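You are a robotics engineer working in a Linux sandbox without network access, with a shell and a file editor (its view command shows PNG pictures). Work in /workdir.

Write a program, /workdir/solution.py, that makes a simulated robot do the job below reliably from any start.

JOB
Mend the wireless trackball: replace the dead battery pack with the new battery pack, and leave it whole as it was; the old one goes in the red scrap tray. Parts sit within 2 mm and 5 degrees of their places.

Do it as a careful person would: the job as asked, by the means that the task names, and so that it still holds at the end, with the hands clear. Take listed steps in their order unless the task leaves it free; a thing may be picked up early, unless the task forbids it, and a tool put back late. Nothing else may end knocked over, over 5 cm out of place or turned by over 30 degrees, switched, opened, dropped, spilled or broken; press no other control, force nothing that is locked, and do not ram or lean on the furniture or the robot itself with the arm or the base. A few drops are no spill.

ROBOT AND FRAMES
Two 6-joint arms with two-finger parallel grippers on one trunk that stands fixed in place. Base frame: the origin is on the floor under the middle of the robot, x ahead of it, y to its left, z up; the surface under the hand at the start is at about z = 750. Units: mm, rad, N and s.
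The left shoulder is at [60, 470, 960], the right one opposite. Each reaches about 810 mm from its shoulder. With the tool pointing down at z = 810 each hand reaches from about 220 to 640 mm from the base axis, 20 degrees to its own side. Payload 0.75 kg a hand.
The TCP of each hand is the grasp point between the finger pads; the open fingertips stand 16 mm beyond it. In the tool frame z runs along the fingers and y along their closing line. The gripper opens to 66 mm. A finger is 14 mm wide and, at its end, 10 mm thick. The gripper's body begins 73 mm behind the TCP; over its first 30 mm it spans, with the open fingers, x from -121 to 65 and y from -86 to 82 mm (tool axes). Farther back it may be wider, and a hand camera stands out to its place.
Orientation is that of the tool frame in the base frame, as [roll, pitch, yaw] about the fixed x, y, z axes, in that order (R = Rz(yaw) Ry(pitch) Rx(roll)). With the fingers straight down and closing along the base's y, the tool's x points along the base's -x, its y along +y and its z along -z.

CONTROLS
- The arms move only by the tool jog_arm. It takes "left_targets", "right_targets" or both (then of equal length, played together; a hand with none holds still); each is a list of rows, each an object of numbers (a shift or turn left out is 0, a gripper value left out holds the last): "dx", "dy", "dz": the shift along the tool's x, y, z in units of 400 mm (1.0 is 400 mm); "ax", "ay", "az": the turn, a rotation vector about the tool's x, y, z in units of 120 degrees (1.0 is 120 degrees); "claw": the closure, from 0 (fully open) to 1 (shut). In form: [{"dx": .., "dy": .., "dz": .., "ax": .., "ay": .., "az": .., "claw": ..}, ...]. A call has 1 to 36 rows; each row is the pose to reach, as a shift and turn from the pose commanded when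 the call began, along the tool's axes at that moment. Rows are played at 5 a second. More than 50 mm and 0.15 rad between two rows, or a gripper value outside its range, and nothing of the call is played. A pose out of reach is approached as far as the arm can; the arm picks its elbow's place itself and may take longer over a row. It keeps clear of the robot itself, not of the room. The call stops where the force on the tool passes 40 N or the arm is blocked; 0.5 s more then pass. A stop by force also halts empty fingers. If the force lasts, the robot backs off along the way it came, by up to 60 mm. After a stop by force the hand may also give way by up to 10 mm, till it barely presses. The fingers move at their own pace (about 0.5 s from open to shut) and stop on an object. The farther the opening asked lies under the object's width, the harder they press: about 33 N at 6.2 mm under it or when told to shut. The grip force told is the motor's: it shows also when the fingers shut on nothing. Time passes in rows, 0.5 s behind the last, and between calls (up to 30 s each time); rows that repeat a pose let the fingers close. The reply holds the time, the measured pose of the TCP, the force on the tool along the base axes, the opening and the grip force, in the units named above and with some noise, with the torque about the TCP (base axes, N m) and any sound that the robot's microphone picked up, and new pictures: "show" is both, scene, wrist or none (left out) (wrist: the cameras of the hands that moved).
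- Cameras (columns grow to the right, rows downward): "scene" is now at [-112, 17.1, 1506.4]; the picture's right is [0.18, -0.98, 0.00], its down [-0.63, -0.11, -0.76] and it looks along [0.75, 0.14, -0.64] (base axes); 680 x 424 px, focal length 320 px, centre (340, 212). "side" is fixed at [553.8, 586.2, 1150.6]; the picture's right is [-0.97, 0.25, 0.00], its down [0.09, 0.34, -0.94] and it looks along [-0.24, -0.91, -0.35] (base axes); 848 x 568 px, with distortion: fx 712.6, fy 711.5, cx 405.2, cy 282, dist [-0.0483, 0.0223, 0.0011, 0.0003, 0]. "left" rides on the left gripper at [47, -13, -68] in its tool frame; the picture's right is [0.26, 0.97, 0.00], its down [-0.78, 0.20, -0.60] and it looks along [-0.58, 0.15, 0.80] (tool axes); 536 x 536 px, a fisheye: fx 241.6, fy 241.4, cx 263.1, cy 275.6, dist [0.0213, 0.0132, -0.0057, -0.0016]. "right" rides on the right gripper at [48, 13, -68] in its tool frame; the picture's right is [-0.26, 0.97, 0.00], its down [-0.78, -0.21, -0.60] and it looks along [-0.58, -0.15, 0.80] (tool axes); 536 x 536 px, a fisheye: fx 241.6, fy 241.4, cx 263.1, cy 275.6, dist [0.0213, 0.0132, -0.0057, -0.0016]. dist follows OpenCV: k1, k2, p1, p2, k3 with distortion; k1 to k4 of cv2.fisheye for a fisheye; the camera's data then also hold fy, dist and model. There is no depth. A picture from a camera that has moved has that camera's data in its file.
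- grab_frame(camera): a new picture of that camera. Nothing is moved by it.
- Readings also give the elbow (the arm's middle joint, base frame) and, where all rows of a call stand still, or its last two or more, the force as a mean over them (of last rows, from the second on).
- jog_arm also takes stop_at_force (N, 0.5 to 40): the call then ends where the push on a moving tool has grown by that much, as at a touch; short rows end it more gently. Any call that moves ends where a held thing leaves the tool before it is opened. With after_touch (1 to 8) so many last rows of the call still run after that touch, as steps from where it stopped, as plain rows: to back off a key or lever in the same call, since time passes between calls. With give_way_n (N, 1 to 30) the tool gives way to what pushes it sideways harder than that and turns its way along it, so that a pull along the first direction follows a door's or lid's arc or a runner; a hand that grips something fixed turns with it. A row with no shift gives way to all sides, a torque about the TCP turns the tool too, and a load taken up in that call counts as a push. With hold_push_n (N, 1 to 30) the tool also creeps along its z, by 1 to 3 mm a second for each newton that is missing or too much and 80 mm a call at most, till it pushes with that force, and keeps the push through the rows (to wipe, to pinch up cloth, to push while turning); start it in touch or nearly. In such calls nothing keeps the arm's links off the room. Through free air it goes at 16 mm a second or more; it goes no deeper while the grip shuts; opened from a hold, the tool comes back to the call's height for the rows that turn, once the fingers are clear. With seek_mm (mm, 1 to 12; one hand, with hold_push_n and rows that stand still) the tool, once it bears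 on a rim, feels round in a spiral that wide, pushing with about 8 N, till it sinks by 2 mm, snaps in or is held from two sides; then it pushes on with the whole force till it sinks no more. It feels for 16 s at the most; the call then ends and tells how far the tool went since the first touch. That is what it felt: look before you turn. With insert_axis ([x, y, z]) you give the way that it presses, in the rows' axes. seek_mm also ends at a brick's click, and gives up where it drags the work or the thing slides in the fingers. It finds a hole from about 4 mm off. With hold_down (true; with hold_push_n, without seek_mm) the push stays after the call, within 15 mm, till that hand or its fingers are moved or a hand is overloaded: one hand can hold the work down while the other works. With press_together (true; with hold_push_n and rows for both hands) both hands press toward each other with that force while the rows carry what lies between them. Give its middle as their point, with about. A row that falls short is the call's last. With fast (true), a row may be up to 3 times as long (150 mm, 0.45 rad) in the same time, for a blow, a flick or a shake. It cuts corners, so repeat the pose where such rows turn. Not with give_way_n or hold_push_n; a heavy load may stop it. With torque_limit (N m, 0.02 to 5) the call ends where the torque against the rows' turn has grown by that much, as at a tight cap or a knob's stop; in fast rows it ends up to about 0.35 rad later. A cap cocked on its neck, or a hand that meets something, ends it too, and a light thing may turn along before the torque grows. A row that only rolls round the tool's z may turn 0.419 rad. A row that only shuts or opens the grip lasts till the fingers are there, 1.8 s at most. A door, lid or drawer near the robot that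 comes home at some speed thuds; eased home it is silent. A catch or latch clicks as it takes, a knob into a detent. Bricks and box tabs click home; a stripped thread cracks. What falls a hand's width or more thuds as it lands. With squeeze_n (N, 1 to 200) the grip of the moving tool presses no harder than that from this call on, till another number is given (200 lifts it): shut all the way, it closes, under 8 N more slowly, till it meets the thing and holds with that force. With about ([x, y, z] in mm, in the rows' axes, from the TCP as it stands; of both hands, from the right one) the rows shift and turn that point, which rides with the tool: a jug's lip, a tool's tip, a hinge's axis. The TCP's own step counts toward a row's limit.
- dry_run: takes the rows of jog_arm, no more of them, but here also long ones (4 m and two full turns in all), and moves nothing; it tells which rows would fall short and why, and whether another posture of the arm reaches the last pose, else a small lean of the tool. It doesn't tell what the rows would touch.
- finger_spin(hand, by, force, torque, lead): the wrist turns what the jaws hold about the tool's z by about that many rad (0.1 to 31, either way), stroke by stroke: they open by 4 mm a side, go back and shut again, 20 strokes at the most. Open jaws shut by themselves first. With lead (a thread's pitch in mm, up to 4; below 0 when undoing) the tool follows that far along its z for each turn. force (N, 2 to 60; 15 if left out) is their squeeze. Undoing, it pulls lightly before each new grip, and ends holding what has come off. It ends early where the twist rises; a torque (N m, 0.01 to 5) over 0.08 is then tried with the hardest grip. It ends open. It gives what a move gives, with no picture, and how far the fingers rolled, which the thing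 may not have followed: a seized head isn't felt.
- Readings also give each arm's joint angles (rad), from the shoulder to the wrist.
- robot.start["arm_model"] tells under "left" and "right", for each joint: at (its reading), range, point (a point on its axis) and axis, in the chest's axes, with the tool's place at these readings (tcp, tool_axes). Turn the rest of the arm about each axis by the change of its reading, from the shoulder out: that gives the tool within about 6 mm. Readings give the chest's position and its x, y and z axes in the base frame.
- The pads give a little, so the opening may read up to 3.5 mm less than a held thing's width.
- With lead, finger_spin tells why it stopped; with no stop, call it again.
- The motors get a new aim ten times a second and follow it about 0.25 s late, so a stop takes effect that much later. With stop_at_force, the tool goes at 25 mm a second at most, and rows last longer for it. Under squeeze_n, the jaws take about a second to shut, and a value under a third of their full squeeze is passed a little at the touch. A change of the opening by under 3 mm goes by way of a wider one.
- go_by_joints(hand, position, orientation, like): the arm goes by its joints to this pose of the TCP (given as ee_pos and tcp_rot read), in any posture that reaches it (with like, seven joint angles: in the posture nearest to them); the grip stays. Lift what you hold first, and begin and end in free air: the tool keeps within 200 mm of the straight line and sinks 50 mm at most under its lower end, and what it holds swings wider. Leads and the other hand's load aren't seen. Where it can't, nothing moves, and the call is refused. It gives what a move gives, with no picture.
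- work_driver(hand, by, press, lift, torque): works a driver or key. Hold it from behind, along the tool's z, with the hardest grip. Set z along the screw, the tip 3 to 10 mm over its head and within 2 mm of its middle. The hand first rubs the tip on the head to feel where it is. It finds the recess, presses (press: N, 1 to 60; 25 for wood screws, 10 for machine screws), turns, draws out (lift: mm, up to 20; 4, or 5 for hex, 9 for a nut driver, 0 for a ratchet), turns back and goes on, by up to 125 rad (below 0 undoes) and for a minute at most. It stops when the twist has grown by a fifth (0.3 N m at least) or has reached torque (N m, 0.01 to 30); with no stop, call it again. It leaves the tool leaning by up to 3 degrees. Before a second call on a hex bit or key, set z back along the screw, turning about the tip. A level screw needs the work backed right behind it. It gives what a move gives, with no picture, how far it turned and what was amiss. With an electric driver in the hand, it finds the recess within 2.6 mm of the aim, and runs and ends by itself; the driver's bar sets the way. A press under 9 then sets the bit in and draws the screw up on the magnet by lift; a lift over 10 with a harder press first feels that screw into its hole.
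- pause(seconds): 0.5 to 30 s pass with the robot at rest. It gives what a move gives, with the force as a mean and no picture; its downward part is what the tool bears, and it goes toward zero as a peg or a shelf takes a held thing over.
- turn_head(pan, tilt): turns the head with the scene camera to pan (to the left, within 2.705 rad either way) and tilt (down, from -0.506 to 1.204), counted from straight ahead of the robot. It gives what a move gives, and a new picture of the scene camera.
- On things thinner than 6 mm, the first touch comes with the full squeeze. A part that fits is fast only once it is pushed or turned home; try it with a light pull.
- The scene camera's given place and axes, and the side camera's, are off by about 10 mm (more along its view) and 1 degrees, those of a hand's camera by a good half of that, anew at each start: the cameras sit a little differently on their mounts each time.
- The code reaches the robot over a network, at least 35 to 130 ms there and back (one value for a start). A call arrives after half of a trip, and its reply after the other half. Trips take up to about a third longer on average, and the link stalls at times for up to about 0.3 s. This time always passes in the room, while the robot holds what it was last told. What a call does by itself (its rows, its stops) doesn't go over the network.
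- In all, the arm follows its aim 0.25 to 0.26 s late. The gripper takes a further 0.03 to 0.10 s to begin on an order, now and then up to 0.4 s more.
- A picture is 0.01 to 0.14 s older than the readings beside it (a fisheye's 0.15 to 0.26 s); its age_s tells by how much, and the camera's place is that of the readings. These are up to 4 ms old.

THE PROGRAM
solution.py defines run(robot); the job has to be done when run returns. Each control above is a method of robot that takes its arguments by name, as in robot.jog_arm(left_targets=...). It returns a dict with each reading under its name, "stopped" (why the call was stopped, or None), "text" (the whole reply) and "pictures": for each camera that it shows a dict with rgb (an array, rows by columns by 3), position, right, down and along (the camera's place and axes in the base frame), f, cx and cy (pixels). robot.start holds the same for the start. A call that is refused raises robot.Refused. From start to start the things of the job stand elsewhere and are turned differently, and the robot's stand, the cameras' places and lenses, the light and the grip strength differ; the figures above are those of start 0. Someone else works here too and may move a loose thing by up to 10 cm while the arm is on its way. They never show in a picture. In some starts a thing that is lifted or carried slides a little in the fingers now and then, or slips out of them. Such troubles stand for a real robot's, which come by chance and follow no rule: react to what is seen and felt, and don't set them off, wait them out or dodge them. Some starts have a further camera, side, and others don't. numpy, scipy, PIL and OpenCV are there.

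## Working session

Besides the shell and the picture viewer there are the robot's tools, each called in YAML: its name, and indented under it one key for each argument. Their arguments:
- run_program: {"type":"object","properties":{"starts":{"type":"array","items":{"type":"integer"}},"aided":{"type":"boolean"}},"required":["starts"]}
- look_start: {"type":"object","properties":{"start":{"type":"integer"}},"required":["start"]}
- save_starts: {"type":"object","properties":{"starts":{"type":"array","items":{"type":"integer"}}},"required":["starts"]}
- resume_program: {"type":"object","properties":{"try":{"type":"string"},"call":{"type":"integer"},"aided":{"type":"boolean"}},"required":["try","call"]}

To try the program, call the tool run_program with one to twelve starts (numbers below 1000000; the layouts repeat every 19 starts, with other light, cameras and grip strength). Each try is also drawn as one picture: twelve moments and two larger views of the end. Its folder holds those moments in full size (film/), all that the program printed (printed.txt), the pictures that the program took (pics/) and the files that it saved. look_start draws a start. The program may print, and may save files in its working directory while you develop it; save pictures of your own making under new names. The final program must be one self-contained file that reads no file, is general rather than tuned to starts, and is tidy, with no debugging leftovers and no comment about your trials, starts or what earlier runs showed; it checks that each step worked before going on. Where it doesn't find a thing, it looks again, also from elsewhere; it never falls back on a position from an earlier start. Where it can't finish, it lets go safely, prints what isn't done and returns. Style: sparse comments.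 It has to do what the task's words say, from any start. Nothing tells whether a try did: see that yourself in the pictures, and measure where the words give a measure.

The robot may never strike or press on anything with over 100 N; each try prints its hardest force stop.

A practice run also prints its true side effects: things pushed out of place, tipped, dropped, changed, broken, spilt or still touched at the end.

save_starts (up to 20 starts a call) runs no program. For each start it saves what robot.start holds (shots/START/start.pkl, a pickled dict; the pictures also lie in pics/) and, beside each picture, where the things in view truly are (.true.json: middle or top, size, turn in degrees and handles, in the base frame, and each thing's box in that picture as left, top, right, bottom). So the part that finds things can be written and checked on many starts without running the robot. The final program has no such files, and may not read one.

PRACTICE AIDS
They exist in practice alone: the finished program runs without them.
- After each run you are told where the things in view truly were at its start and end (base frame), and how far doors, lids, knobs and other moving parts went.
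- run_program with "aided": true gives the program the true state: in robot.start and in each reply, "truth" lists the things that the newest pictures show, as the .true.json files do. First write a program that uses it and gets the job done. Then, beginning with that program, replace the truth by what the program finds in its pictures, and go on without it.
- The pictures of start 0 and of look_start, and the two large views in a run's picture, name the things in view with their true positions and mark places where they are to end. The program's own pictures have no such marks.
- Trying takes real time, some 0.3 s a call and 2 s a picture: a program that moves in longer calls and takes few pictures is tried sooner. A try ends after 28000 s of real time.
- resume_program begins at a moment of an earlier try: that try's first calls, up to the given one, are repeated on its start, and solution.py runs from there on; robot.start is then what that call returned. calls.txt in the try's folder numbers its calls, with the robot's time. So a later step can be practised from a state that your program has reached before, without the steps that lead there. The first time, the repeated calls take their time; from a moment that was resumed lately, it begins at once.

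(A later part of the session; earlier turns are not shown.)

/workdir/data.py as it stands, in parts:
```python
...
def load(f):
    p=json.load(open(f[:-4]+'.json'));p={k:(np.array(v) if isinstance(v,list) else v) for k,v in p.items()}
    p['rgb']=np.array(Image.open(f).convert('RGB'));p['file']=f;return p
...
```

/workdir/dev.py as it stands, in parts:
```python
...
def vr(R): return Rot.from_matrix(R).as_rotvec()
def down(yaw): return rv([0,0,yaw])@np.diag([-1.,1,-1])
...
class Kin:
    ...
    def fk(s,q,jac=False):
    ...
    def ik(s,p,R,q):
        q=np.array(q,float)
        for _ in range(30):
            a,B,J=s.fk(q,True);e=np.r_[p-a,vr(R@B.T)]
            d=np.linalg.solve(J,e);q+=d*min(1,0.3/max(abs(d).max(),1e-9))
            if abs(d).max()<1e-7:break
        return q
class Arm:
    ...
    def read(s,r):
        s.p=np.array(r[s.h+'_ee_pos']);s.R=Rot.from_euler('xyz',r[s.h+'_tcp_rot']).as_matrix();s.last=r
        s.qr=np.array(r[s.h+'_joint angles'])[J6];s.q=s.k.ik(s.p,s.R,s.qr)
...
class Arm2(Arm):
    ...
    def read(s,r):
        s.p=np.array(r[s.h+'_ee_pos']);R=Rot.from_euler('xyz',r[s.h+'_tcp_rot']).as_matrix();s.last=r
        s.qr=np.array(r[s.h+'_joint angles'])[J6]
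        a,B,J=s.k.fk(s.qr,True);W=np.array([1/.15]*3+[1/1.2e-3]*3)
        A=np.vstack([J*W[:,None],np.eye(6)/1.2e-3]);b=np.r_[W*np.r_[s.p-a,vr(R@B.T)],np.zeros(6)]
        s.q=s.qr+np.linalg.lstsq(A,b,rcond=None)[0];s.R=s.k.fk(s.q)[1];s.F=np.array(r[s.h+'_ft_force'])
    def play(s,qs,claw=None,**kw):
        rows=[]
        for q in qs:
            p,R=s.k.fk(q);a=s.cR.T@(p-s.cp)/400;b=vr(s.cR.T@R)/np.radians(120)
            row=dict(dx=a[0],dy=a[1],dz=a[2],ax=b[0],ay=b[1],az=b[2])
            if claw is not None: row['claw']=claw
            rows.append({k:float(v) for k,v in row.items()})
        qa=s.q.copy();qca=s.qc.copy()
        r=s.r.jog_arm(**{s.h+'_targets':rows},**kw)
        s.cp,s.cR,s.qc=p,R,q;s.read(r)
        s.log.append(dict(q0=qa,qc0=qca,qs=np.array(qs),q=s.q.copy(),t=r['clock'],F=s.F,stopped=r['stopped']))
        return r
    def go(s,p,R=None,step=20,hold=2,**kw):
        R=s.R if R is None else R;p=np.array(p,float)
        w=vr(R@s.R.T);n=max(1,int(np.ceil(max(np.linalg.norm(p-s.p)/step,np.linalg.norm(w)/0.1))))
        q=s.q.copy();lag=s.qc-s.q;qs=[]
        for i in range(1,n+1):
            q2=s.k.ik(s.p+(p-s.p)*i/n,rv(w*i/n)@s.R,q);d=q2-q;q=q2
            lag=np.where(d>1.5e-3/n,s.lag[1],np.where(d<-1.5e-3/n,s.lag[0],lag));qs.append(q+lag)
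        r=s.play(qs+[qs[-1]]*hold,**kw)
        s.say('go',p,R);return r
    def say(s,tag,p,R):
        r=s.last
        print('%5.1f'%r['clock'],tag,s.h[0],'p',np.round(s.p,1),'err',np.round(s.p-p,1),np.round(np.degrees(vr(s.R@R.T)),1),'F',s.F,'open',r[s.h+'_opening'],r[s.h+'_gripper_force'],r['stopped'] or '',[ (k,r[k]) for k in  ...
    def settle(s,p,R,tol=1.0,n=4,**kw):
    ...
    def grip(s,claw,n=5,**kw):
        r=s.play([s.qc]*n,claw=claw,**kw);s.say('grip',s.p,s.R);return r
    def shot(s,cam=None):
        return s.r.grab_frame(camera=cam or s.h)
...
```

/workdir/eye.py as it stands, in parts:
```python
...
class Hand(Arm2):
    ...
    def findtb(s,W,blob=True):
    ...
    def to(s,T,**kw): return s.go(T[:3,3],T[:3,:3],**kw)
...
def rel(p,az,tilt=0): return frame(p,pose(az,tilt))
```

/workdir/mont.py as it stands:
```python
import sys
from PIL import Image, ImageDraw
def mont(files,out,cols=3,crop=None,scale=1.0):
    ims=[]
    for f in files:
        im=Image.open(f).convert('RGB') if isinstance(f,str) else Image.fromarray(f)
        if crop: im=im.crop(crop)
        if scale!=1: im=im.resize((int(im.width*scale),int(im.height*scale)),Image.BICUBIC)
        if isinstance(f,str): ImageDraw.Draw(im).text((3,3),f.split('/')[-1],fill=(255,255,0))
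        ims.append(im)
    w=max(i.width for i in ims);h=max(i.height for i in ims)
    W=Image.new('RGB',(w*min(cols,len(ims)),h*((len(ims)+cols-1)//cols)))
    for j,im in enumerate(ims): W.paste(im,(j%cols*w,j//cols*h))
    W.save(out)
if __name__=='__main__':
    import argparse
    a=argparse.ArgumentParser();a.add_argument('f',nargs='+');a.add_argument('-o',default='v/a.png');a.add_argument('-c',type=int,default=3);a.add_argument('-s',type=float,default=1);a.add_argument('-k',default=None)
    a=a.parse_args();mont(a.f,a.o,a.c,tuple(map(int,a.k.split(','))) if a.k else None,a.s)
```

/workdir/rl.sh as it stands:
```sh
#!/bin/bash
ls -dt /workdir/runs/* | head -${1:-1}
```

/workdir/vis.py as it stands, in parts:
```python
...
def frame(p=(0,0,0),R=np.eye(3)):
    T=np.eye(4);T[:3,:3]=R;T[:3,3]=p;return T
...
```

```bash
cd /workdir; cat runs/009_start2/log_right.txt; cut -c1-200 runs/009_start2/calls.txt; python3 mont.py runs/009_start2/fit0*.png -c 3 -o v/a.png
```

```text
calib right [ 49.32   9.49 -71.28] 0.978021978021978 0.21289287390198983
  8.7 go r p [380.9   6.3 849.5] err [-0.1  1.  -0.5] [-0.1  0.  -0.1] F [ 9.2 13.4 -1. ] open 65.8 0.0  
tb [397.95 -13.47 746.52] [ -5.45  -2.38 -93.39] 0.75 0.29 tool in tb [-14.43 -27.96 101.47]
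 11.1 go r p [385.2  -7.7 812.5] err [1.1 2.3 2.4] [ 0.2 -0.1  0.3] F [-10.  -12.4   0.4] open 65.8 0.0  
tb [402.   -10.35 748.98] [ -5.69   0.07 -93.13] 0.82 0.28 tool in tb [ -1.81 -23.14  61.52]
 12.9 go r p [388.6  -8.8 812.9] err [0.3 0.9 0.2] [-0.2  0.1 -0.1] F [ 9.9 13.8 -2.5] open 65.8 0.0  
 14.8 go r p [385.8  -8.7 782.4] err [0.6 0.8 0.6] [-0.1 -0.   0.2] F [1.1 2.2 3.3] open 65.8 0.1  
tb [404.96 -10.29 748.78] [ -5.96  -1.18 -93.68] 0.82 0.3 tool in tb [  0.34 -22.61  31.44]
 17.6 grip r p [385.2  -9.  781.7] err [0. 0. 0.] [0. 0. 0.] F [4.6 3.8 7.2] open 56.4 24.9  
tb [404.8  -10.48 748.86] [ -6.    -0.58 -93.33] 0.85 0.35 tool in tb [ -0.01 -22.98  30.6 ]
 20.0 go r p [386.9  -6.  792.1] err [1.7 3.  2.4] [0.1 0.1 0.1] F [-1.7 -0.8 -4.9] open 56.4 25.2  
 24.3 go r p [403.7 -30.  788.4] err [ 0.4  0.1 -1.3] [-0.5  0.1  0.1] F [ 9.3 12.5 -4.4] open 56.4 26.1  
tb [405.21 -10.51 755.66] [-6.23 -0.93 -3.34] 0.83 0.43 tool in tb [  0.16 -22.98  30.43]
 26.8 go r p [403.9 -27.7 784.2] err [0.6 2.4 3.5] [ 0.3 -0.   0.4] F [1.5 1.8 3.4] open 56.4 24.8  
 28.6 grip r p [402.6 -28.1 781.4] err [0. 0. 0.] [0. 0. 0.] F [-1.2 -1.2  2.3] open 65.9 0.0  
1 4.5 s jog_arm
2 7.5 s jog_arm
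3 8.7 s jog_arm
4 8.8 s grab_frame
5 11.1 s jog_arm
6 11.2 s grab_frame
7 12.9 s jog_arm
8 14.8 s jog_arm
9 15.1 s grab_frame
10 17.6 s jog_arm
11 17.7 s grab_frame
12 20.0 s jog_arm
13 24.3 s jog_arm
14 24.4 s grab_frame
15 26.8 s jog_arm
16 28.6 s jog_arm
```

View /workdir/v/a.png

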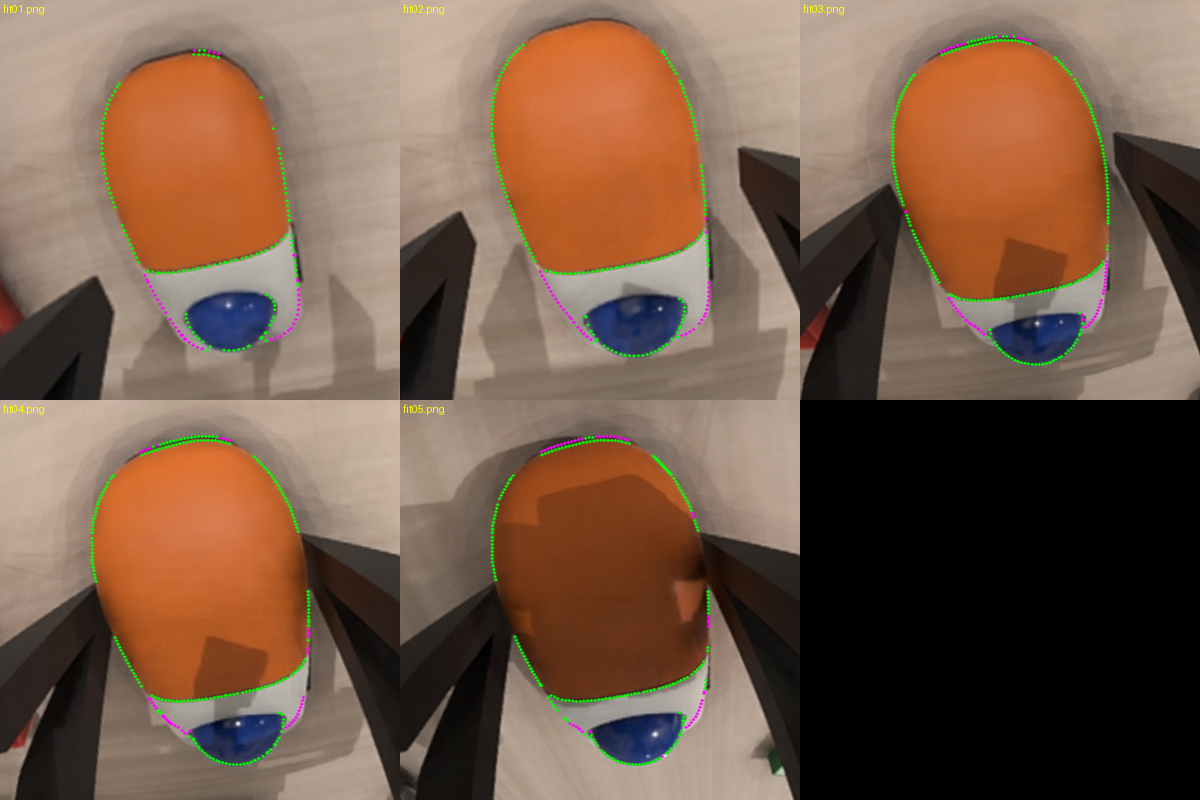

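```bash
cd /workdir; python3 - <<'E'
s=open('dev.py').read()
old=s[s.index("    def play(s,qs,claw=None,**kw):"):s.index("    def go(s,p,R=None,step=20")]
new='''    def play(s,qs,claw=None,**kw):
        fine=[];a=s.qc
        for b in qs:
            (p,R),(p2,R2)=s.k.fk(a),s.k.fk(b)
            n=int(max(np.linalg.norm(p2-p)/40,np.linalg.norm(vr(R2@R.T))/.13))+1
            fine+=[a+(b-a)*i/n for i in range(1,n+1)];a=b
        for i in range(0,len(fine),36):
            rows=[]
            for q in fine[i:i+36]:
                p,R=s.k.fk(q);a=s.cR.T@(p-s.cp)/400;b=vr(s.cR.T@R)/np.radians(120)
                row=dict(dx=a[0],dy=a[1],dz=a[2],ax=b[0],ay=b[1],az=b[2])
                if claw is not None: row['claw']=claw
                rows.append({k:float(v) for k,v in row.items()})
            r=s.r.jog_arm(**{s.h+'_targets':rows},**kw)
            s.cp,s.cR,s.qc=p,R,q;s.read(r)
            with open('/workdir/data_%s.txt'%s.h,'a') as f: print(*s.qc,*s.q,*s.F,*r[s.h+'_moment'],file=f)
            if r['stopped']: break
        return r
'''
s=s.replace(old,new)
s=s.replace("r['stopped'] or '',[ (k,r[k]) for k in r if 'sound' in k or 'heard' in k] or ''","r['stopped'] or '',[ (k,r[k]) for k in r if not k.startswith(('left_','right_','chest','head ')) and k not in ('clock','stopped','text','pictures','truth')] or ''")
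open('dev.py','w').write(s)
E
```

```text
(no output)
```

run_program:
  starts: [2]
  aided: true

```text
start 2: the program ran to its end; ended at 57 s after 29 calls; force stops 0; side effects: none; picture: runs/010_start2/film.png
truly, at the start (base frame, mm): wireless trackball middle [401.0, 5.0, 772.0], turned -91.0 degrees; new battery pack middle [318.0, 109.0, 757.0], turned -27.0 degrees; palm cover middle [370.0, 6.0, 775.0], turned -91.0 degrees; red scrap tray top [390.0, -135.0, 754.0], turned -90.0 degrees; scrap tray middle [390.0, -135.0, 760.0], turned -90.0 degrees; instruction card middle [432.0, -303.0, 751.0], turned -91.0 degrees; lid middle [670.0, 45.0, 960.0], turned -90.0 degrees; cross screwdriver middle [575.0, -265.0, 765.0], turned -76.0 degrees; game case middle [650.0, -86.0, 785.0], turned -101.0 degrees; game case middle [650.0, -83.0, 771.0], turned -84.0 degrees; water bottle middle [670.0, 45.0, 856.0], turned -90.0 degrees; game case middle [650.0, -80.0, 757.0], turned -95.0 degrees; mug middle [610.0, 145.0, 797.0], turned -150.0 degrees
truly, at the end (base frame, mm): wireless trackball middle [398.0, 6.0, 772.0], turned 0.0 degrees; new battery pack middle [318.0, 109.0, 757.0], turned -27.0 degrees; palm cover middle [399.0, -24.0, 775.0], turned 0.0 degrees; red scrap tray top [390.0, -135.0, 754.0], turned -90.0 degrees; scrap tray middle [390.0, -135.0, 760.0], turned -90.0 degrees; mug middle [610.0, 145.0, 797.0], turned -150.0 degrees; game case middle [650.0, -86.0, 785.0], turned -101.0 degrees; game case middle [650.0, -83.0, 771.0], turned -84.0 degrees; water bottle middle [670.0, 45.0, 856.0], turned -90.0 degrees; game case middle [650.0, -80.0, 757.0], turned -95.0 degrees; sponge middle [568.0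, 275.0, 766.0]; instruction card middle [432.0, -303.0, 751.0], turned -91.0 degrees; cross screwdriver middle [575.0, -265.0, 765.0], turned -76.0 degrees; lid middle [670.0, 45.0, 960.0], turned -90.0 degrees; top pedestal drawer middle [593.0, -80.0, 503.0], slid to 0.0 (shut 0.0, open 455.0); label printer middle [723.0, 280.0, 788.0], turned -90.0 degrees
truly, parts that move: top pedestal drawer slides from 0 (shut) to 455 (open) mm: 0 at the start, 0 to 0 on the way, 0 at the end; red game controller right stick turns from -22 (shut) to 22 (open) degrees: 0 at the start, 0 to 0 on the way, 0 at the end
```

```bash
cd /workdir; d=$(sh rl.sh); echo $d; tail -n 8 $d/log_right.txt; cat $d/log_left.txt; tail -n 2 $d/calls.txt; python3 mont.py $d/fit0[6-9].png $(ls $d/pics/*side.png | tail -1) -c 3 -o v/a.png
```

```text
/workdir/runs/010_start2
 24.6 go r p [404.7 -30.8 788.2] err [ 0.8 -0.7 -1.4] [-0.3  0.1  0.3] F [ 9.1 12.8 -3.8] open 56.2 25.5  [("right joints allow a turn about the tool's z of", [3.491, -2.443])]
tb [406.13 -11.84 755.6 ] [-6.25 -0.96 -2.8 ] 0.82 0.44 tool in tb [  0.05 -22.44  30.34]
 27.0 go r p [404.6 -29.3 782.7] err [0.7 0.8 2.1] [ 0.2 -0.  -0.2] F [1.1 2.4 7.3] open 56.2 25.0  [("right joints allow a turn about the tool's z of", [3.491, -2.443])]
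 29.0 grip r p [404.5 -29.4 781.4] err [0. 0. 0.] [0. 0. 0.] F [1.1 1.8 2.1] open 66.2 0.0  [("right joints allow a turn about the tool's z of", [3.491, -2.443])]
 30.9 go r p [406.  -19.9 841.8] err [1.7 1.8 2.3] [ 0.5 -0.2  0. ] F [ 0.4 -1.2 -3.9] open 66.2 0.0  [("right joints allow a turn about the tool's z of", [3.491, -2.443])]
tb [396.15  -8.79 749.29] [-1.98  4.67 -2.27] 0.71 0.26 tool in tb [  2.72 -13.92  92.62]
 43.0 go r p [404.5 -46.  860.5] err [ 0.7 -0.7  0.3] [-0.  -0.1  0.2] F [-3.  -1.9  0.6] open 66.2 0.1  [("right joints allow a turn about the tool's z of", [0.524, -5.411])]
tb [394.42  -7.42 749.74] [-0.45  5.76 -1.84] 0.73 0.36 tool in tb [  0.14 -39.11 111.03]
calib left [ 48.11 -13.79 -61.59] 0.7980295566502463 0.1801711827624496
  4.3 go l p [ 247.7  401.7 1054.2] err [-2.3  1.7  4.2] [-1.1 -1.5 -0.3] F [ 4.  -2.4  2.9] open 65.9 0.1  [("left joints allow a turn about the tool's z of", [3.316, -2.618])]
 53.8 go l p [403.6  93.7 863.2] err [ 1.  -1.3  3.2] [-0.5 -0.2  0. ] F [-4.1  3.3  2.1] open 65.9 0.1  [("left joints allow a turn about the tool's z of", [0.873, -5.236])]
tb [387.08   3.27 741.59] [ 1.53 -1.48 -3.25] 0.75 0.31 tool in tb [ 14.5   94.42 118.81]
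 56.1 go l p [388.8  49.2 820.9] err [ 1.  -2.1  3. ] [-0.5 -0.3 -0.1] F [-4.1  4.2  1.8] open 65.9 0.1  [("left joints allow a turn about the tool's z of", [0.698, -5.236])]
tb [386.77   0.76 744.33] [ 1.6  -1.53 -3.36] 0.76 0.34 tool in tb [ 1.23 50.59 75.18]
28 56.2 s grab_frame
29 57.0 s grab_frame
```

View /workdir/v/a.png

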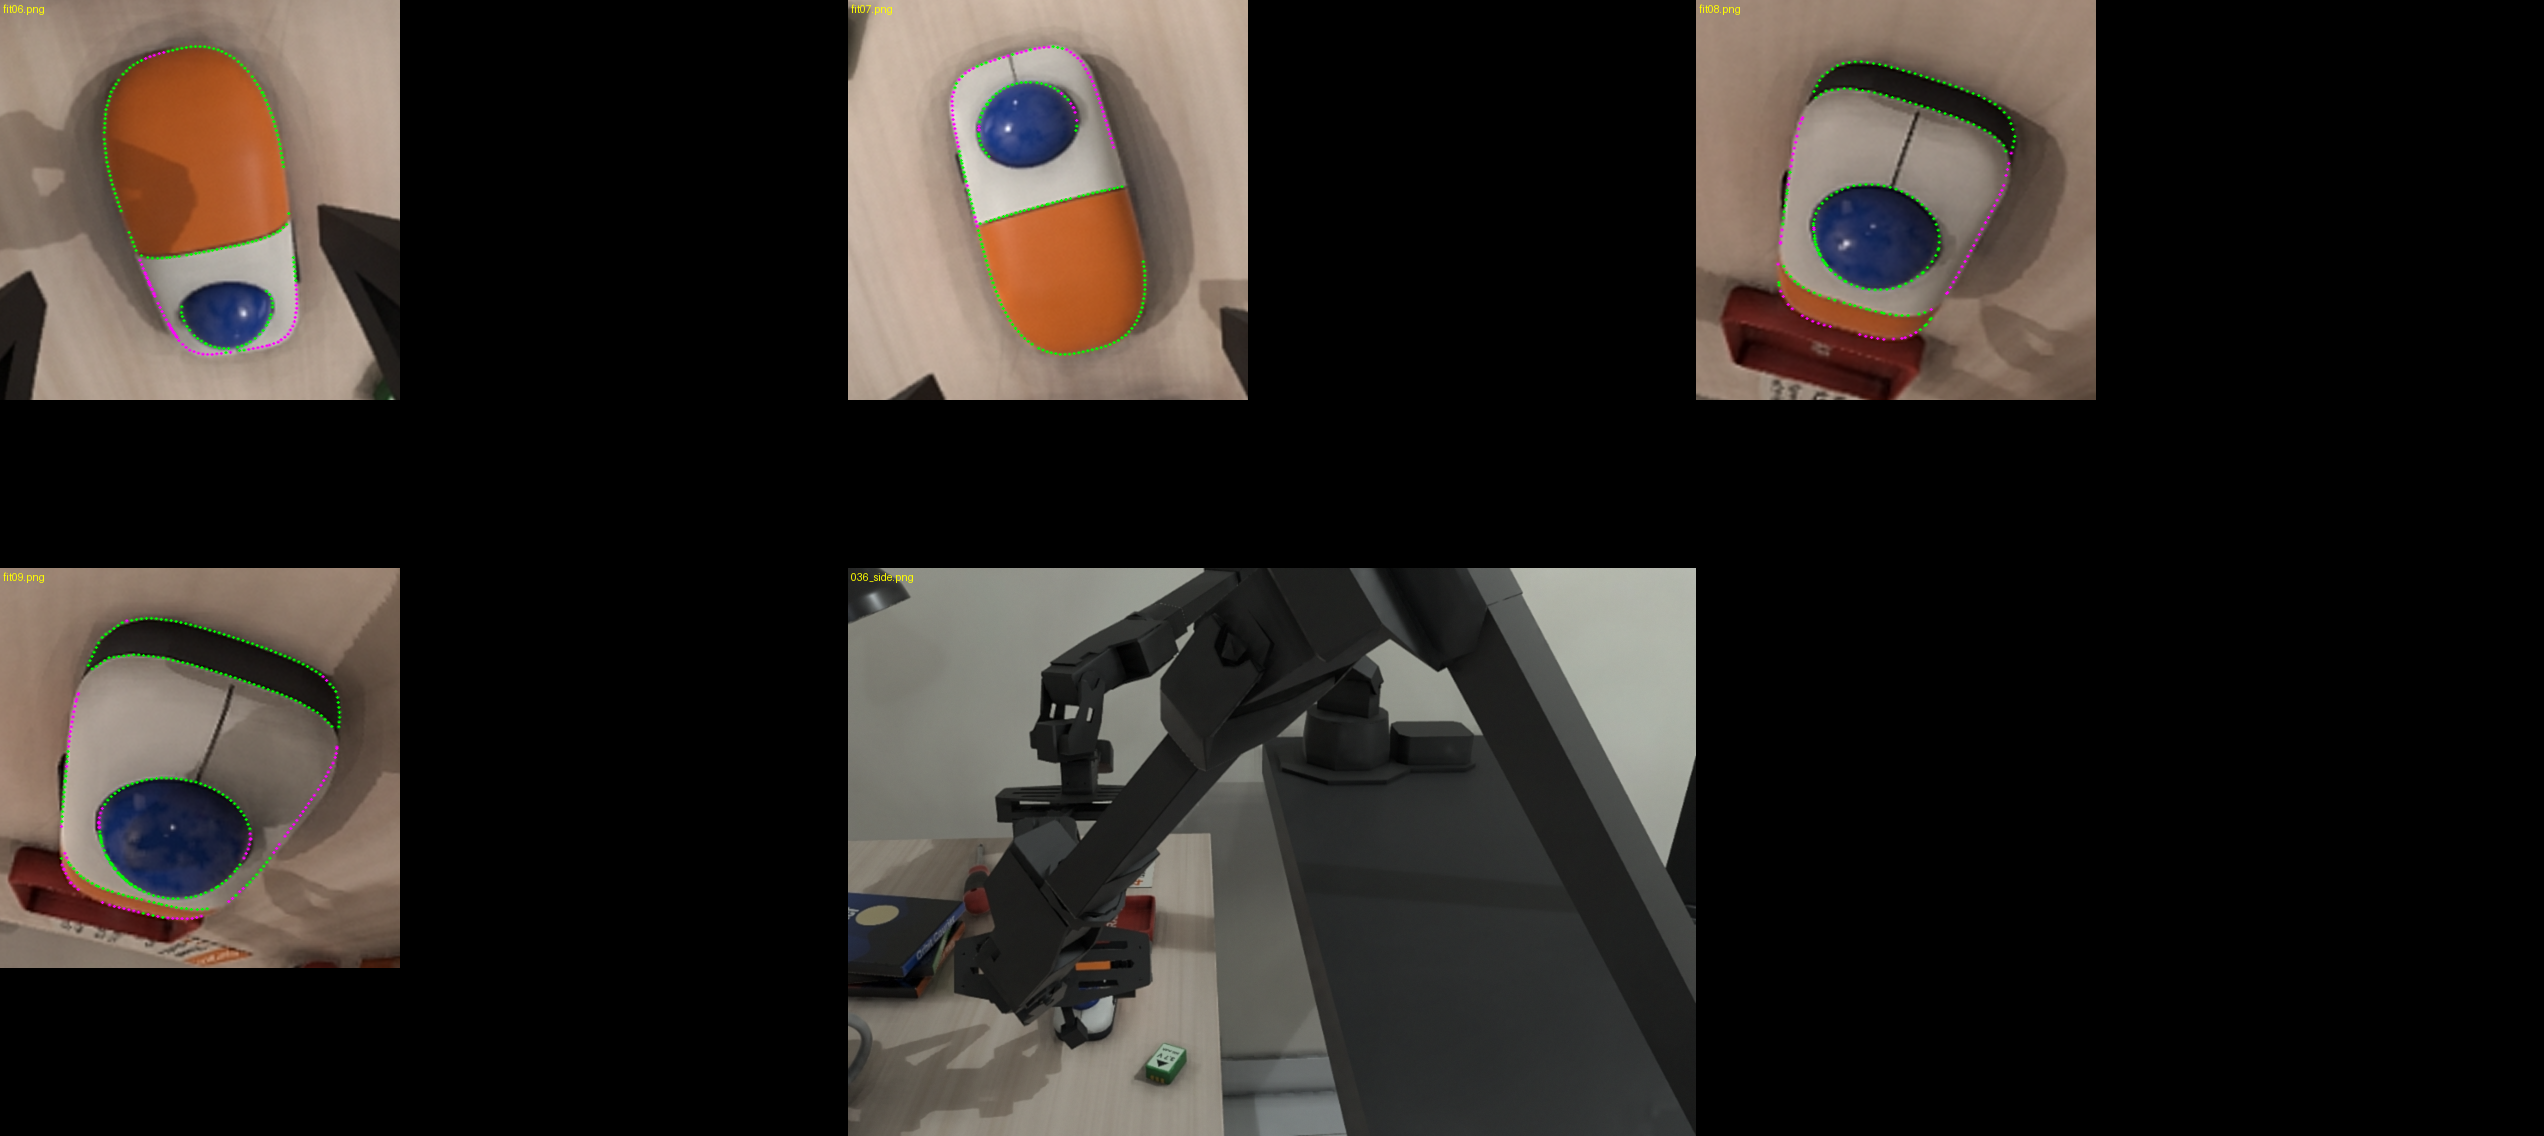

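```bash
cd /workdir; python3 - <<'E'
from dev import *
s=pickle.load(open('shots/2/start.pkl','rb'))
for h in ('right',):
    k=Kin(s,h);D=np.loadtxt('data_%s.txt'%h)
    tau=np.array([k.fk(d[6:12],True)[2].T@np.r_[d[12:15],d[15:18]*1000]/1000 for d in D]);lag=(D[:,:6]-D[:,6:12])*1000
    for a,b in zip(lag,tau): print(np.round(a),b)
    for j in range(6): print(j,np.polyfit(lag[:,j],tau[:,j],1)*[1000,1])
    print(k.ax,k.range)
E
```

```text
[  3.  -5.  21.   1. -19.   2.] [-0.29  1.58  3.63 -0.09  3.21 -0.03]
[  2. -37.   7.   5.  -0.  -6.] [-0.07 -1.23 -3.74 -0.08 -3.29 -0.01]
[-4.  5.  2.  4.  0. -4.] [ 0.36  1.94  3.56 -0.04  2.81 -0.01]
[ -1. -44.  21.  -1. -14.  -2.] [ 0.21 -1.19 -3.66  0.12 -3.23 -0.  ]
[ 4.  6. 14.  0. -7.  1.] [ 0.01 -1.7  -1.27  0.05 -0.32 -0.06]
[ 3.  6. 11. -1. -5.  1.] [-0.32 -5.26 -3.57  0.05 -0.83  0.  ]
[  1. -49.  11.  -0.  -8.  -1.] [-0.18  3.05  1.61 -0.04 -0.04 -0.01]
[ -1. -43.  15.  -2. -10.   2.] [ 0.38 -0.39 -3.19  0.04 -3.    0.02]
[-0.  8. 14.  2. -8.  1.] [ 0.38 -4.2  -2.39  0.09 -0.07 -0.07]
[-0.  8. 10.  2. -3.  1.] [ 0.14 -1.37 -0.99 -0.   -0.21 -0.01]
[  3. -38.  -1.  -0.   3.  -2.] [-0.63  2.08  1.05 -0.21 -0.13  0.05]
[ -1. -36.  12.   1.  -7.   5.] [-0.76 -0.8  -3.42 -0.13 -2.68 -0.02]
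[ -3. -32.   8.   2.  -4.   0.] [-0.37 -0.65 -2.87  0.07 -2.21 -0.01]
[-2.  9.  8. -3. -5.  1.] [ 0.6  -0.02  0.75  0.21  0.66  0.02]
0 [-62.43  -0.02]
1 [-38.89  -1.25]
2 [-112.79    0.21]
3 [-19.07   0.02]
4 [-28.47  -0.84]
5 [-2.62 -0.01]
[[ 0.    0.    1.  ]
 [-0.79  0.61  0.  ]
 [-0.79  0.61  0.  ]
 [ 0.61  0.79  0.06]
 [-0.79  0.61  0.  ]
 [-0.01 -0.01 -1.  ]] [[-3.05  3.05]
 [-1.82  1.22]
 [ 0.03  3.11]
 [-3.05  3.05]
 [-1.83  2.2 ]
 [-3.05  3.05]]
```

```bash
cd /workdir; cat >> eye.py <<'E'
def save(name,hands,*extra): pickle.dump((*extra,[(H.CT,H.cp,H.cR,H.qc) for H in hands]),open('/workdir/%s.pkl'%name,'wb'))
def resume(robot,name,start):
    s0=pickle.load(open('/workdir/shots/%d/start.pkl'%start,'rb'));r=robot.pause(seconds=.5)
    class R: pass
    f=R();f.start={**s0,**{k:v for k,v in r.items() if k not in('arm_model','pictures')}}
    *extra,st=pickle.load(open('/workdir/%s.pkl'%name,'rb'));out=[]
    for h,x in zip(('right','left'),st):
        H=Hand(f,h);H.r=robot;H.CT,H.cp,H.cR,H.qc=x;out.append(H)
    return (*out,*extra)
def tip(p,az,tilt,t=(7.6,0,16)): return rel(p,az,tilt)@frame(-np.array(t))
def push(H,d,n=2,hold=2,**kw):
    p,R=H.cp,H.cR;qs=[H.k.ik(p+np.array(d)*i/n,R,H.qc) for i in range(1,n+1)]
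    r=H.play(qs+[qs[-1]]*hold,**kw);H.say('push',H.cp,H.cR);return r
E
cat > solution.py <<'E'
import sys; sys.path.insert(0,'/workdir')
from eye import *
def run(robot):
    A,B,W,WB=resume(robot,'state1',2)
    B.grip(1-36/66)
    B.to(WB@tip((0,12,52),90,55));WB=B.findtb(WB,False)
    B.to(WB@tip((0,10,43),90,55));WB=B.findtb(WB,False)
    for i in range(6): push(B,WB[:3,:3]@[0,0,-3.5])
    WB=B.findtb(WB,False)
    A.to(W@rel((0,-24,75),90,-10));W=A.findtb(W,False)
    A.to(W@rel((0,-22,55),90,-10),step=10);W=A.findtb(W,False)
    A.to(W@rel((0,-20,31),90,-10),step=10);W=A.findtb(W,False)
    A.grip(1,squeeze_n=25);W=A.findtb(W,False)
    robot.grab_frame(camera='side')
    for i in range(8):
        r=push(A,W[:3,:3]@[0,0,3]);print(r['text'][-150:].replace('\n',' ')) if 'lick' in r['text'] else 0
    A.shot();B.shot();robot.grab_frame(camera='side')
    print(r['text'])
    save('state2',(A,B),W,WB)
E
```

```text
(no output)
```

resume_program:
  try: "010_start2"
  call: 29

```text
start 2: the program ran to its end; ended at 96 s after 33 calls; force stops 0; side effects: tb body is still touched; tb cover is still touched; picture: runs/011_start2/film.png
truly, at the start (base frame, mm): wireless trackball middle [401.0, 5.0, 772.0], turned -91.0 degrees; new battery pack middle [318.0, 109.0, 757.0], turned -27.0 degrees; palm cover middle [370.0, 6.0, 775.0], turned -91.0 degrees; red scrap tray top [390.0, -135.0, 754.0], turned -90.0 degrees; scrap tray middle [390.0, -135.0, 760.0], turned -90.0 degrees; instruction card middle [432.0, -303.0, 751.0], turned -91.0 degrees; lid middle [670.0, 45.0, 960.0], turned -90.0 degrees; cross screwdriver middle [575.0, -265.0, 765.0], turned -76.0 degrees; game case middle [650.0, -86.0, 785.0], turned -101.0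 degrees; game case middle [650.0, -83.0, 771.0], turned -84.0 degrees; water bottle middle [670.0, 45.0, 856.0], turned -90.0 degrees; game case middle [650.0, -80.0, 757.0], turned -95.0 degrees; mug middle [610.0, 145.0, 797.0], turned -150.0 degrees
truly, at the end (base frame, mm): wireless trackball middle [399.0, 2.0, 772.0], turned -1.0 degrees; new battery pack middle [318.0, 109.0, 757.0], turned -27.0 degrees; palm cover middle [394.0, -30.0, 779.0], turned -1.0 degrees; red scrap tray top [390.0, -135.0, 754.0], turned -90.0 degrees; scrap tray middle [390.0, -135.0, 760.0], turned -90.0 degrees; mug middle [610.0, 145.0, 797.0], turned -150.0 degrees; game case middle [650.0, -83.0, 771.0], turned -84.0 degrees; game case middle [650.0, -80.0, 757.0], turned -95.0 degrees; game case middle [650.0, -86.0, 785.0], turned -101.0 degrees; water bottle middle [670.0, 45.0, 856.0], turned -90.0 degrees; instruction card middle [432.0, -303.0, 751.0], turned -91.0 degrees; cross screwdriver middle [575.0, -265.0, 765.0], turned -76.0 degrees; sponge middle [568.0, 275.0, 766.0]; lid middle [670.0, 45.0, 960.0], turned -90.0 degrees; top pedestal drawer middle [593.0, -80.0, 503.0], slid to 0.0 (shut 0.0, open 455.0); label printer middle [723.0, 280.0, 788.0], turned -90.0 degrees
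truly, parts that move: top pedestal drawer slides from 0 (shut) to 455 (open) mm: 0 at the start, 0 to 0 on the way, 0 at the end; red game controller right stick turns from -22 (shut) to 22 (open) degrees: 0 at the start, 0 to 0 on the way, 0 at the end
clock: 95.7
left_ee_pos: [387.9, 14.4, 794.0]
left_tcp_rot: [3.086, 0.962, 1.478]
left_ft_force: [-1.2, 1.5, 11.0]
left_mean force: [-2.27, 1.52, 10.64]
left_moment: [-0.04, 0.15, -0.08]
left_opening: 36.5
left_gripper_force: 1.0
left_joint angles: [0.721, 0.756, 0.0, 1.688, 1.627, 0.682, -2.283]
left_elbow: [245.8, 308.4, 1136.8]
right_ee_pos: [399.9, -33.9, 783.8]
right_tcp_rot: [-3.037, -0.129, 1.51]
right_ft_force: [0.0, -0.6, -3.4]
right_mean force: [-0.52, -0.96, -3.01]
right_moment: [0.13, -0.14, 0.0]
right_opening: 56.3
right_gripper_force: 24.4
right_joint angles: [0.85, 0.888, 0.0, 1.101, 0.182, 1.121, 2.396]
right_elbow: [241.7, -267.1, 1103.3]
right joints allow a turn about the tool's z of: [0.524, -5.411]
chest position: [-0.0, -0.0, 959.9]
chest axes: [[1.0, 0.0, 0.0002], [0.0, 1.0, 0.0], [-0.0002, 0.0, 1.0]]
head pan, tilt: [0.19, 1.019]
```

```bash
cd /workdir; d=$(sh rl.sh); echo $d; sed -i "s/if not k.startswith(('left_','right_',/if not k.startswith(('left','right',/" dev.py; cut -c1-150 $d/log_right.txt; cut -c1-150 $d/log_left.txt; tail -n 2 $d/calls.txt; python3 mont.py $(ls $d/pics/*.png | tail -6) -c 3 -k 0,0,600,536 -o v/a.png
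```

```text
/workdir/runs/011_start2
 75.3 go r p [402.  -28.7 827.8] err [0.8 2.4 3.3] [0.4 0.  0.1] F [-6.5 -7.2  1.6] open 65.8 0.1  [("right joints allow a turn about the tool's z of"
tb [398.78 -10.36 749.03] [-0.78  4.68 -1.96] 0.48 0.33 tool in tb [ -2.59 -19.29  78.57]
 77.8 go r p [403.4 -31.5 805.6] err [0.8 0.2 1.5] [ 0.  -0.1  0.2] F [2.3 0.9 3.2] open 65.8 0.0  [("right joints allow a turn about the tool's z of"
tb [401.33 -11.24 748.06] [-1.03  4.63 -2.3 ] 0.49 0.31 tool in tb [ -1.78 -21.19  57.21]
 80.2 go r p [402.7 -30.8 780. ] err [-0.4 -0.   0.7] [ 0.   0.2 -0.1] F [-1.7 -1.4  1.5] open 65.8 0.1  [("right joints allow a turn about the tool's
tb [402.81 -14.4  743.83] [-3.61  1.78 -1.92] 0.38 0.34 tool in tb [ -0.68 -18.64  35.07]
 83.1 grip r p [404.5 -32.2 779.3] err [0. 0. 0.] [0. 0. 0.] F [-0.7 -4.4  5.1] open 56.3 25.6  [("right joints allow a turn about the tool's z of", [
tb [399.8  -16.69 740.87] [-5.25  4.56 -4.08] 0.34 0.44 tool in tb [  2.72 -18.62  37.22]
 85.5 push r p [404.6 -32.2 779.2] err [ 4.7 -0.5  3.2] [ 0.3 -0.5 -0.1] F [-1.7 -5.   2.7] open 56.3 24.9  [("right joints allow a turn about the too
 86.9 push r p [404.5 -32.3 779.3] err [ 4.3 -0.8  0.3] [ 0.2 -0.5 -0.2] F [-0.1 -1.4 -0.9] open 56.3 24.7  [("right joints allow a turn about the too
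 88.4 push r p [402.3 -33.  779.9] err [ 1.8 -1.8 -2.1] [-0.2 -0.1 -0. ] F [-3.8 -6.2  1.2] open 56.3 24.9  [("right joints allow a turn about the too
 89.8 push r p [402.1 -33.1 780.3] err [ 1.4 -2.1 -4.6] [-0.3  0.1 -0. ] F [-1.3 -3.6  0.1] open 56.3 24.9  [("right joints allow a turn about the too
 91.3 push r p [401.8 -33.6 781. ] err [ 0.8 -2.9 -6.9] [-0.5  0.2  0.1] F [-1.7 -3.1 -0.8] open 56.3 24.5  [("right joints allow a turn about the too
 92.8 push r p [401.4 -33.7 782.2] err [ 0.2 -3.2 -8.7] [-0.7  0.4  0. ] F [-1.4 -3.8 -2.8] open 56.3 25.1  [("right joints allow a turn about the too
 94.2 push r p [400.8 -33.8 783.5] err [ -0.7  -3.6 -10.4] [-0.9  0.6  0. ] F [-1.5 -4.  -2.1] open 56.3 24.9  [("right joints allow a turn about the 
 95.7 push r p [399.9 -33.9 783.8] err [ -1.8  -4.  -13.1] [-1.   0.8  0. ] F [ 0.  -0.6 -3.4] open 56.3 24.4  [("right joints allow a turn about the 
 59.6 grip l p [389.5  48.4 821.8] err [0. 0. 0.] [0. 0. 0.] F [-3.1  2.7  3.1] open 35.8 0.1  [("left joints allow a turn about the tool's z of", [0.
 61.1 go l p [386.9  17.4 815.3] err [ 0.8 -2.3  3. ] [-0.6 -0.3  0.1] F [-5.3  4.4  3.2] open 35.8 0.1  [("left joints allow a turn about the tool's 
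tb [387.93   0.43 745.24] [ 1.   -1.67 -2.75] 0.58 0.44 tool in tb [ 0.2  18.12 69.78]
 63.2 go l p [386.9  17.1 805.3] err [-0.2 -1.1  1.4] [-0.2 -0.1 -0.2] F [2.1 0.  1.8] open 35.8 0.1  [("left joints allow a turn about the tool's z o
tb [387.86   1.08 744.46] [ 2.98 -2.69 -2.25] 0.57 0.45 tool in tb [ 1.28 19.11 59.94]
 65.7 push l p [386.5  17.6 801.6] err [ 1.3 -3.2  7.5] [-0.7 -0.5 -0.3] F [1.  0.1 2.4] open 35.8 0.1  [("left joints allow a turn about the tool's z
 67.2 push l p [386.   18.  798.3] err [ 0.6 -2.9  7.7] [-0.7 -0.4 -0.2] F [0.  0.  1.2] open 35.8 0.0  [("left joints allow a turn about the tool's z
 68.6 push l p [385.8  18.5 794.6] err [ 0.2 -2.6  7.5] [-0.6 -0.4 -0.2] F [-2.6  1.1  4.6] open 36.0 0.0  [("left joints allow a turn about the tool'
 70.1 push l p [386.3  17.9 794.3] err [ 0.6 -3.4 10.7] [-0.9 -0.6 -0.2] F [-3.6  3.6  7.5] open 36.0 0.0  [("left joints allow a turn about the tool'
 71.5 push l p [386.8  17.1 794.1] err [ 0.9 -4.4 14. ] [-1.2 -0.7 -0.2] F [-5.5  4.9  9.8] open 35.7 0.0  [("left joints allow a turn about the tool'
 73.0 push l p [387.6  15.8 794.1] err [ 1.5 -5.8 17.5] [-1.5 -0.8 -0.1] F [-6.3  4.9 11.7] open 35.7 0.0  [("left joints allow a turn about the tool'
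tb [387.17  -2.08 744.46] [ 2.63 -0.69 -4.11] 0.59 0.53 tool in tb [-0.26 20.12 48.77]
61 96.0 s grab_frame
62 96.1 s grab_frame
```

View /workdir/v/a.png

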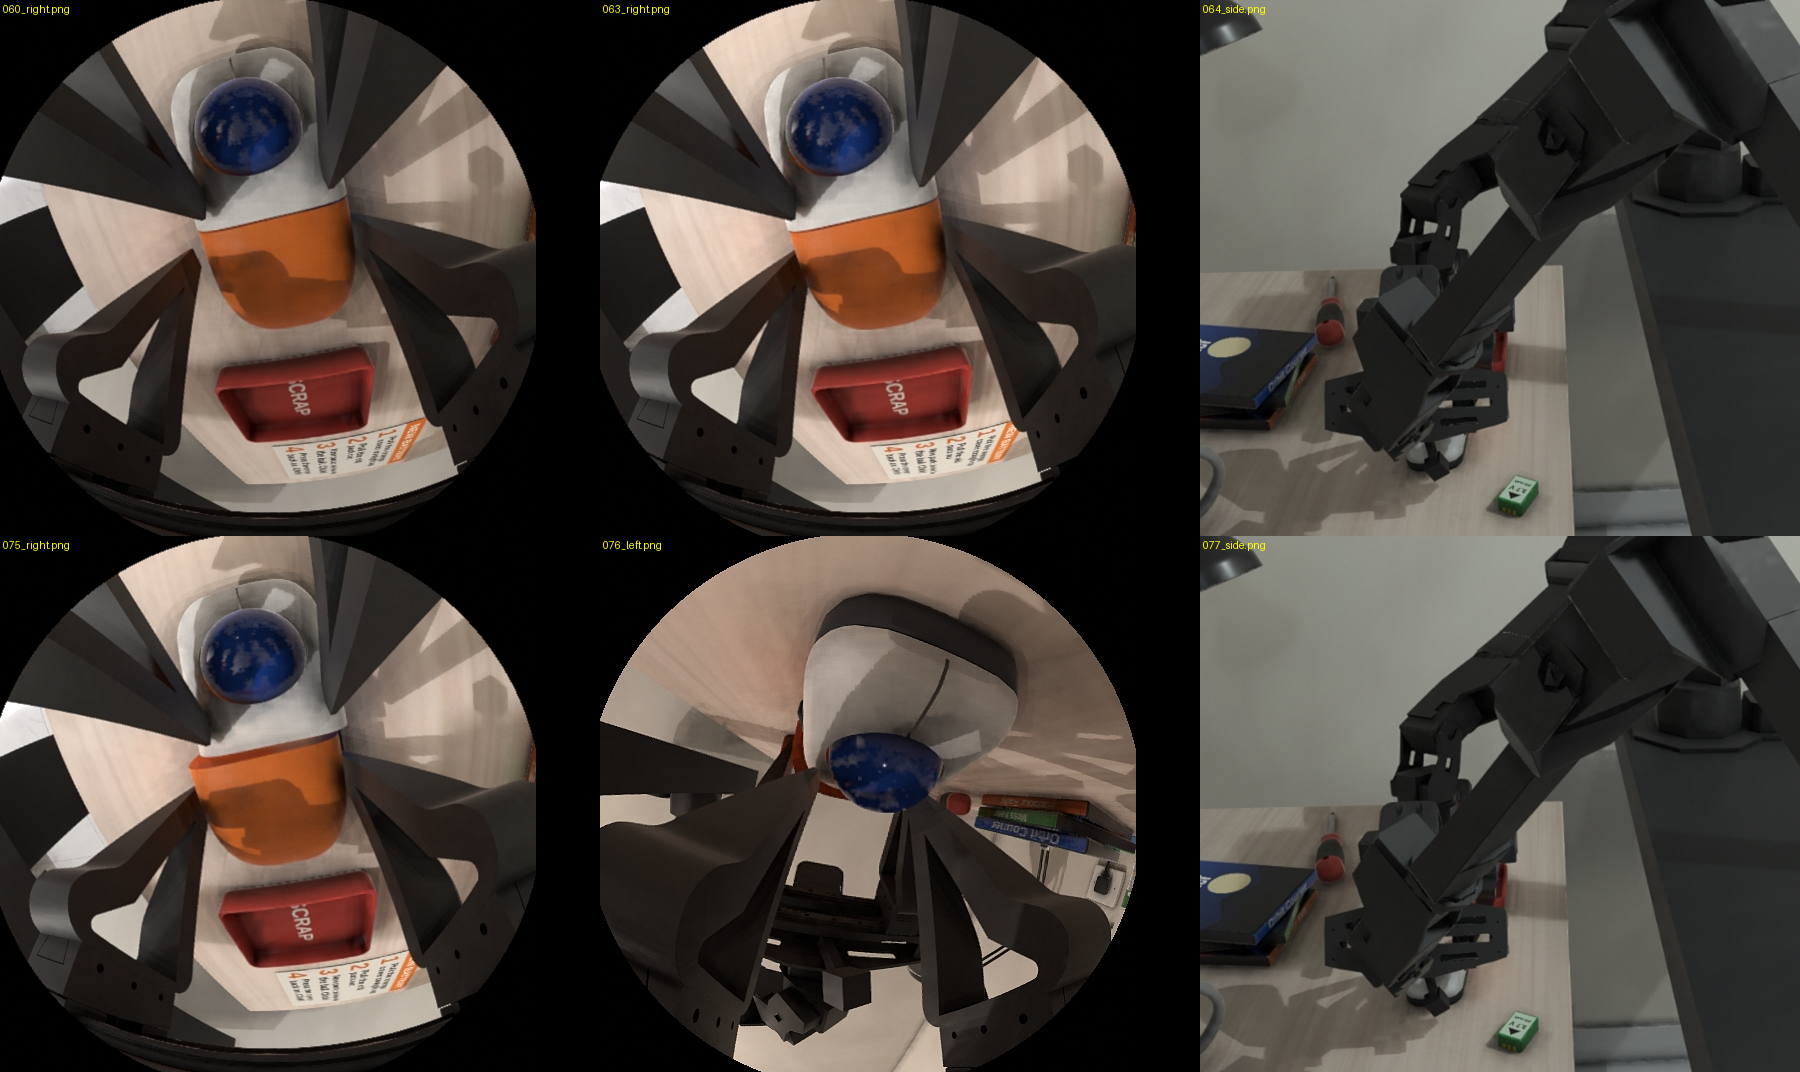

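```bash
cd /workdir; cat > solution.py <<'E'
import sys; sys.path.insert(0,'/workdir')
from eye import *
def run(robot):
    A,B,W,WB=resume(robot,'state2',2)
    for i in range(3):
        A.go(A.p+[0,0,10],step=5);A.shot()
    A.go(A.p+[0,-50,20]);A.shot();B.shot()
    B.go(B.p+[0,10,20]);B.go(B.p+[0,80,40]);B.shot()
    B.go([250,400,1050],down(0),step=40)
    A.go(A.p+[0,0,40]);A.shot();robot.grab_frame(camera='side')
    save('state3',(A,B),W,WB)
E
```

```text
(no output)
```

resume_program:
  try: "011_start2"
  call: 62

```text
start 2: the program ran to its end; ended at 114 s after 17 calls; force stops 0; side effects: tb cover is still touched; picture: runs/012_start2/film.png
truly, at the start (base frame, mm): wireless trackball middle [401.0, 5.0, 772.0], turned -91.0 degrees; new battery pack middle [318.0, 109.0, 757.0], turned -27.0 degrees; palm cover middle [370.0, 6.0, 775.0], turned -91.0 degrees; red scrap tray top [390.0, -135.0, 754.0], turned -90.0 degrees; scrap tray middle [390.0, -135.0, 760.0], turned -90.0 degrees; instruction card middle [432.0, -303.0, 751.0], turned -91.0 degrees; lid middle [670.0, 45.0, 960.0], turned -90.0 degrees; cross screwdriver middle [575.0, -265.0, 765.0], turned -76.0 degrees; game case middle [650.0, -86.0, 785.0], turned -101.0 degrees; game case middle [650.0, -83.0, 771.0], turned -84.0 degrees; water bottle middle [670.0, 45.0, 856.0], turned -90.0 degrees; game case middle [650.0, -80.0, 757.0], turned -95.0 degrees; mug middle [610.0, 145.0, 797.0], turned -150.0 degrees
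truly, at the end (base frame, mm): wireless trackball middle [398.0, 3.0, 772.0], turned -1.0 degrees; new battery pack middle [318.0, 109.0, 757.0], turned -27.0 degrees; palm cover middle [404.0, -73.0, 885.0], turned -1.0 degrees; dead battery pack middle [398.0, -21.0, 765.0], turned -1.0 degrees; red scrap tray top [390.0, -135.0, 754.0], turned -90.0 degrees; scrap tray middle [390.0, -135.0, 760.0], turned -90.0 degrees; game case middle [650.0, -86.0, 785.0], turned -101.0 degrees; game case middle [650.0, -83.0, 771.0], turned -84.0 degrees; instruction card middle [432.0, -303.0, 751.0], turned -91.0 degrees; game case middle [650.0, -80.0, 757.0], turned -95.0 degrees; cross screwdriver middle [575.0, -265.0, 765.0], turned -76.0 degrees; water bottle middle [670.0, 45.0, 856.0], turned -90.0 degrees; lid middle [670.0, 45.0, 960.0], turned -90.0 degrees; mug middle [610.0, 145.0, 797.0], turned -150.0 degrees; sponge middle [568.0, 275.0, 766.0]; top pedestal drawer middle [593.0, -80.0, 503.0], slid to 0.0 (shut 0.0, open 455.0)
truly, parts that move: top pedestal drawer slides from 0 (shut) to 455 (open) mm: 0 at the start, 0 to 0 on the way, 0 at the end
```

```bash
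cd /workdir; d=$(sh rl.sh); echo $d; cut -c1-150 $d/log_right.txt; cut -c1-150 $d/log_left.txt; tail -n 1 $d/calls.txt; python3 mont.py $(ls $d/pics/*.png | tail -8) -c 4 -k 0,0,536,536 -s 0.9 -o v/a.png
```

```text
/workdir/runs/012_start2
 98.4 go r p [402.1 -31.7 796.8] err [2.  1.8 2.9] [ 0.  -0.2  0. ] F [-0.1 -0.5 -4.9] open 56.5 24.9  
100.0 go r p [403.5 -30.  809.1] err [1.4 1.7 2.3] [ 0.4 -0.3  0.1] F [-0.4 -0.5 -4.4] open 56.5 24.7  
101.6 go r p [405.6 -28.4 822. ] err [2.1 1.6 2.9] [ 0.  -0.3  0.1] F [-0.6 -0.6 -4.1] open 56.5 24.9  
103.4 go r p [405.9 -77.9 844.6] err [0.3 0.5 2.6] [ 0.3 -0.1 -0. ] F [ 8.6  7.5 -1.7] open 56.5 24.5  
114.0 go r p [408.2 -76.4 889.4] err [2.3 1.5 4.8] [ 0.5 -0.3  0.2] F [ 0.2 -0.1 -4.6] open 56.5 24.4  
105.3 go l p [387.6  22.9 818.2] err [-0.6 -1.7  4.5] [-0.2 -0.2 -0.1] F [ 4.4 -5.  -4.5] open 35.8 0.1  
107.4 go l p [387.5 101.  864.7] err [-0.1 -1.9  6.5] [-0.6 -0.4 -0.1] F [ 5.3 -3.9 -4.3] open 35.8 0.0  
112.5 go l p [ 247.5  402.1 1056.7] err [-2.5  2.1  6.7] [-1.2 -1.7 -0.1] F [ 0.3 -0.7 -4.3] open 35.8 0.1  
79 114.3 s grab_frame
```

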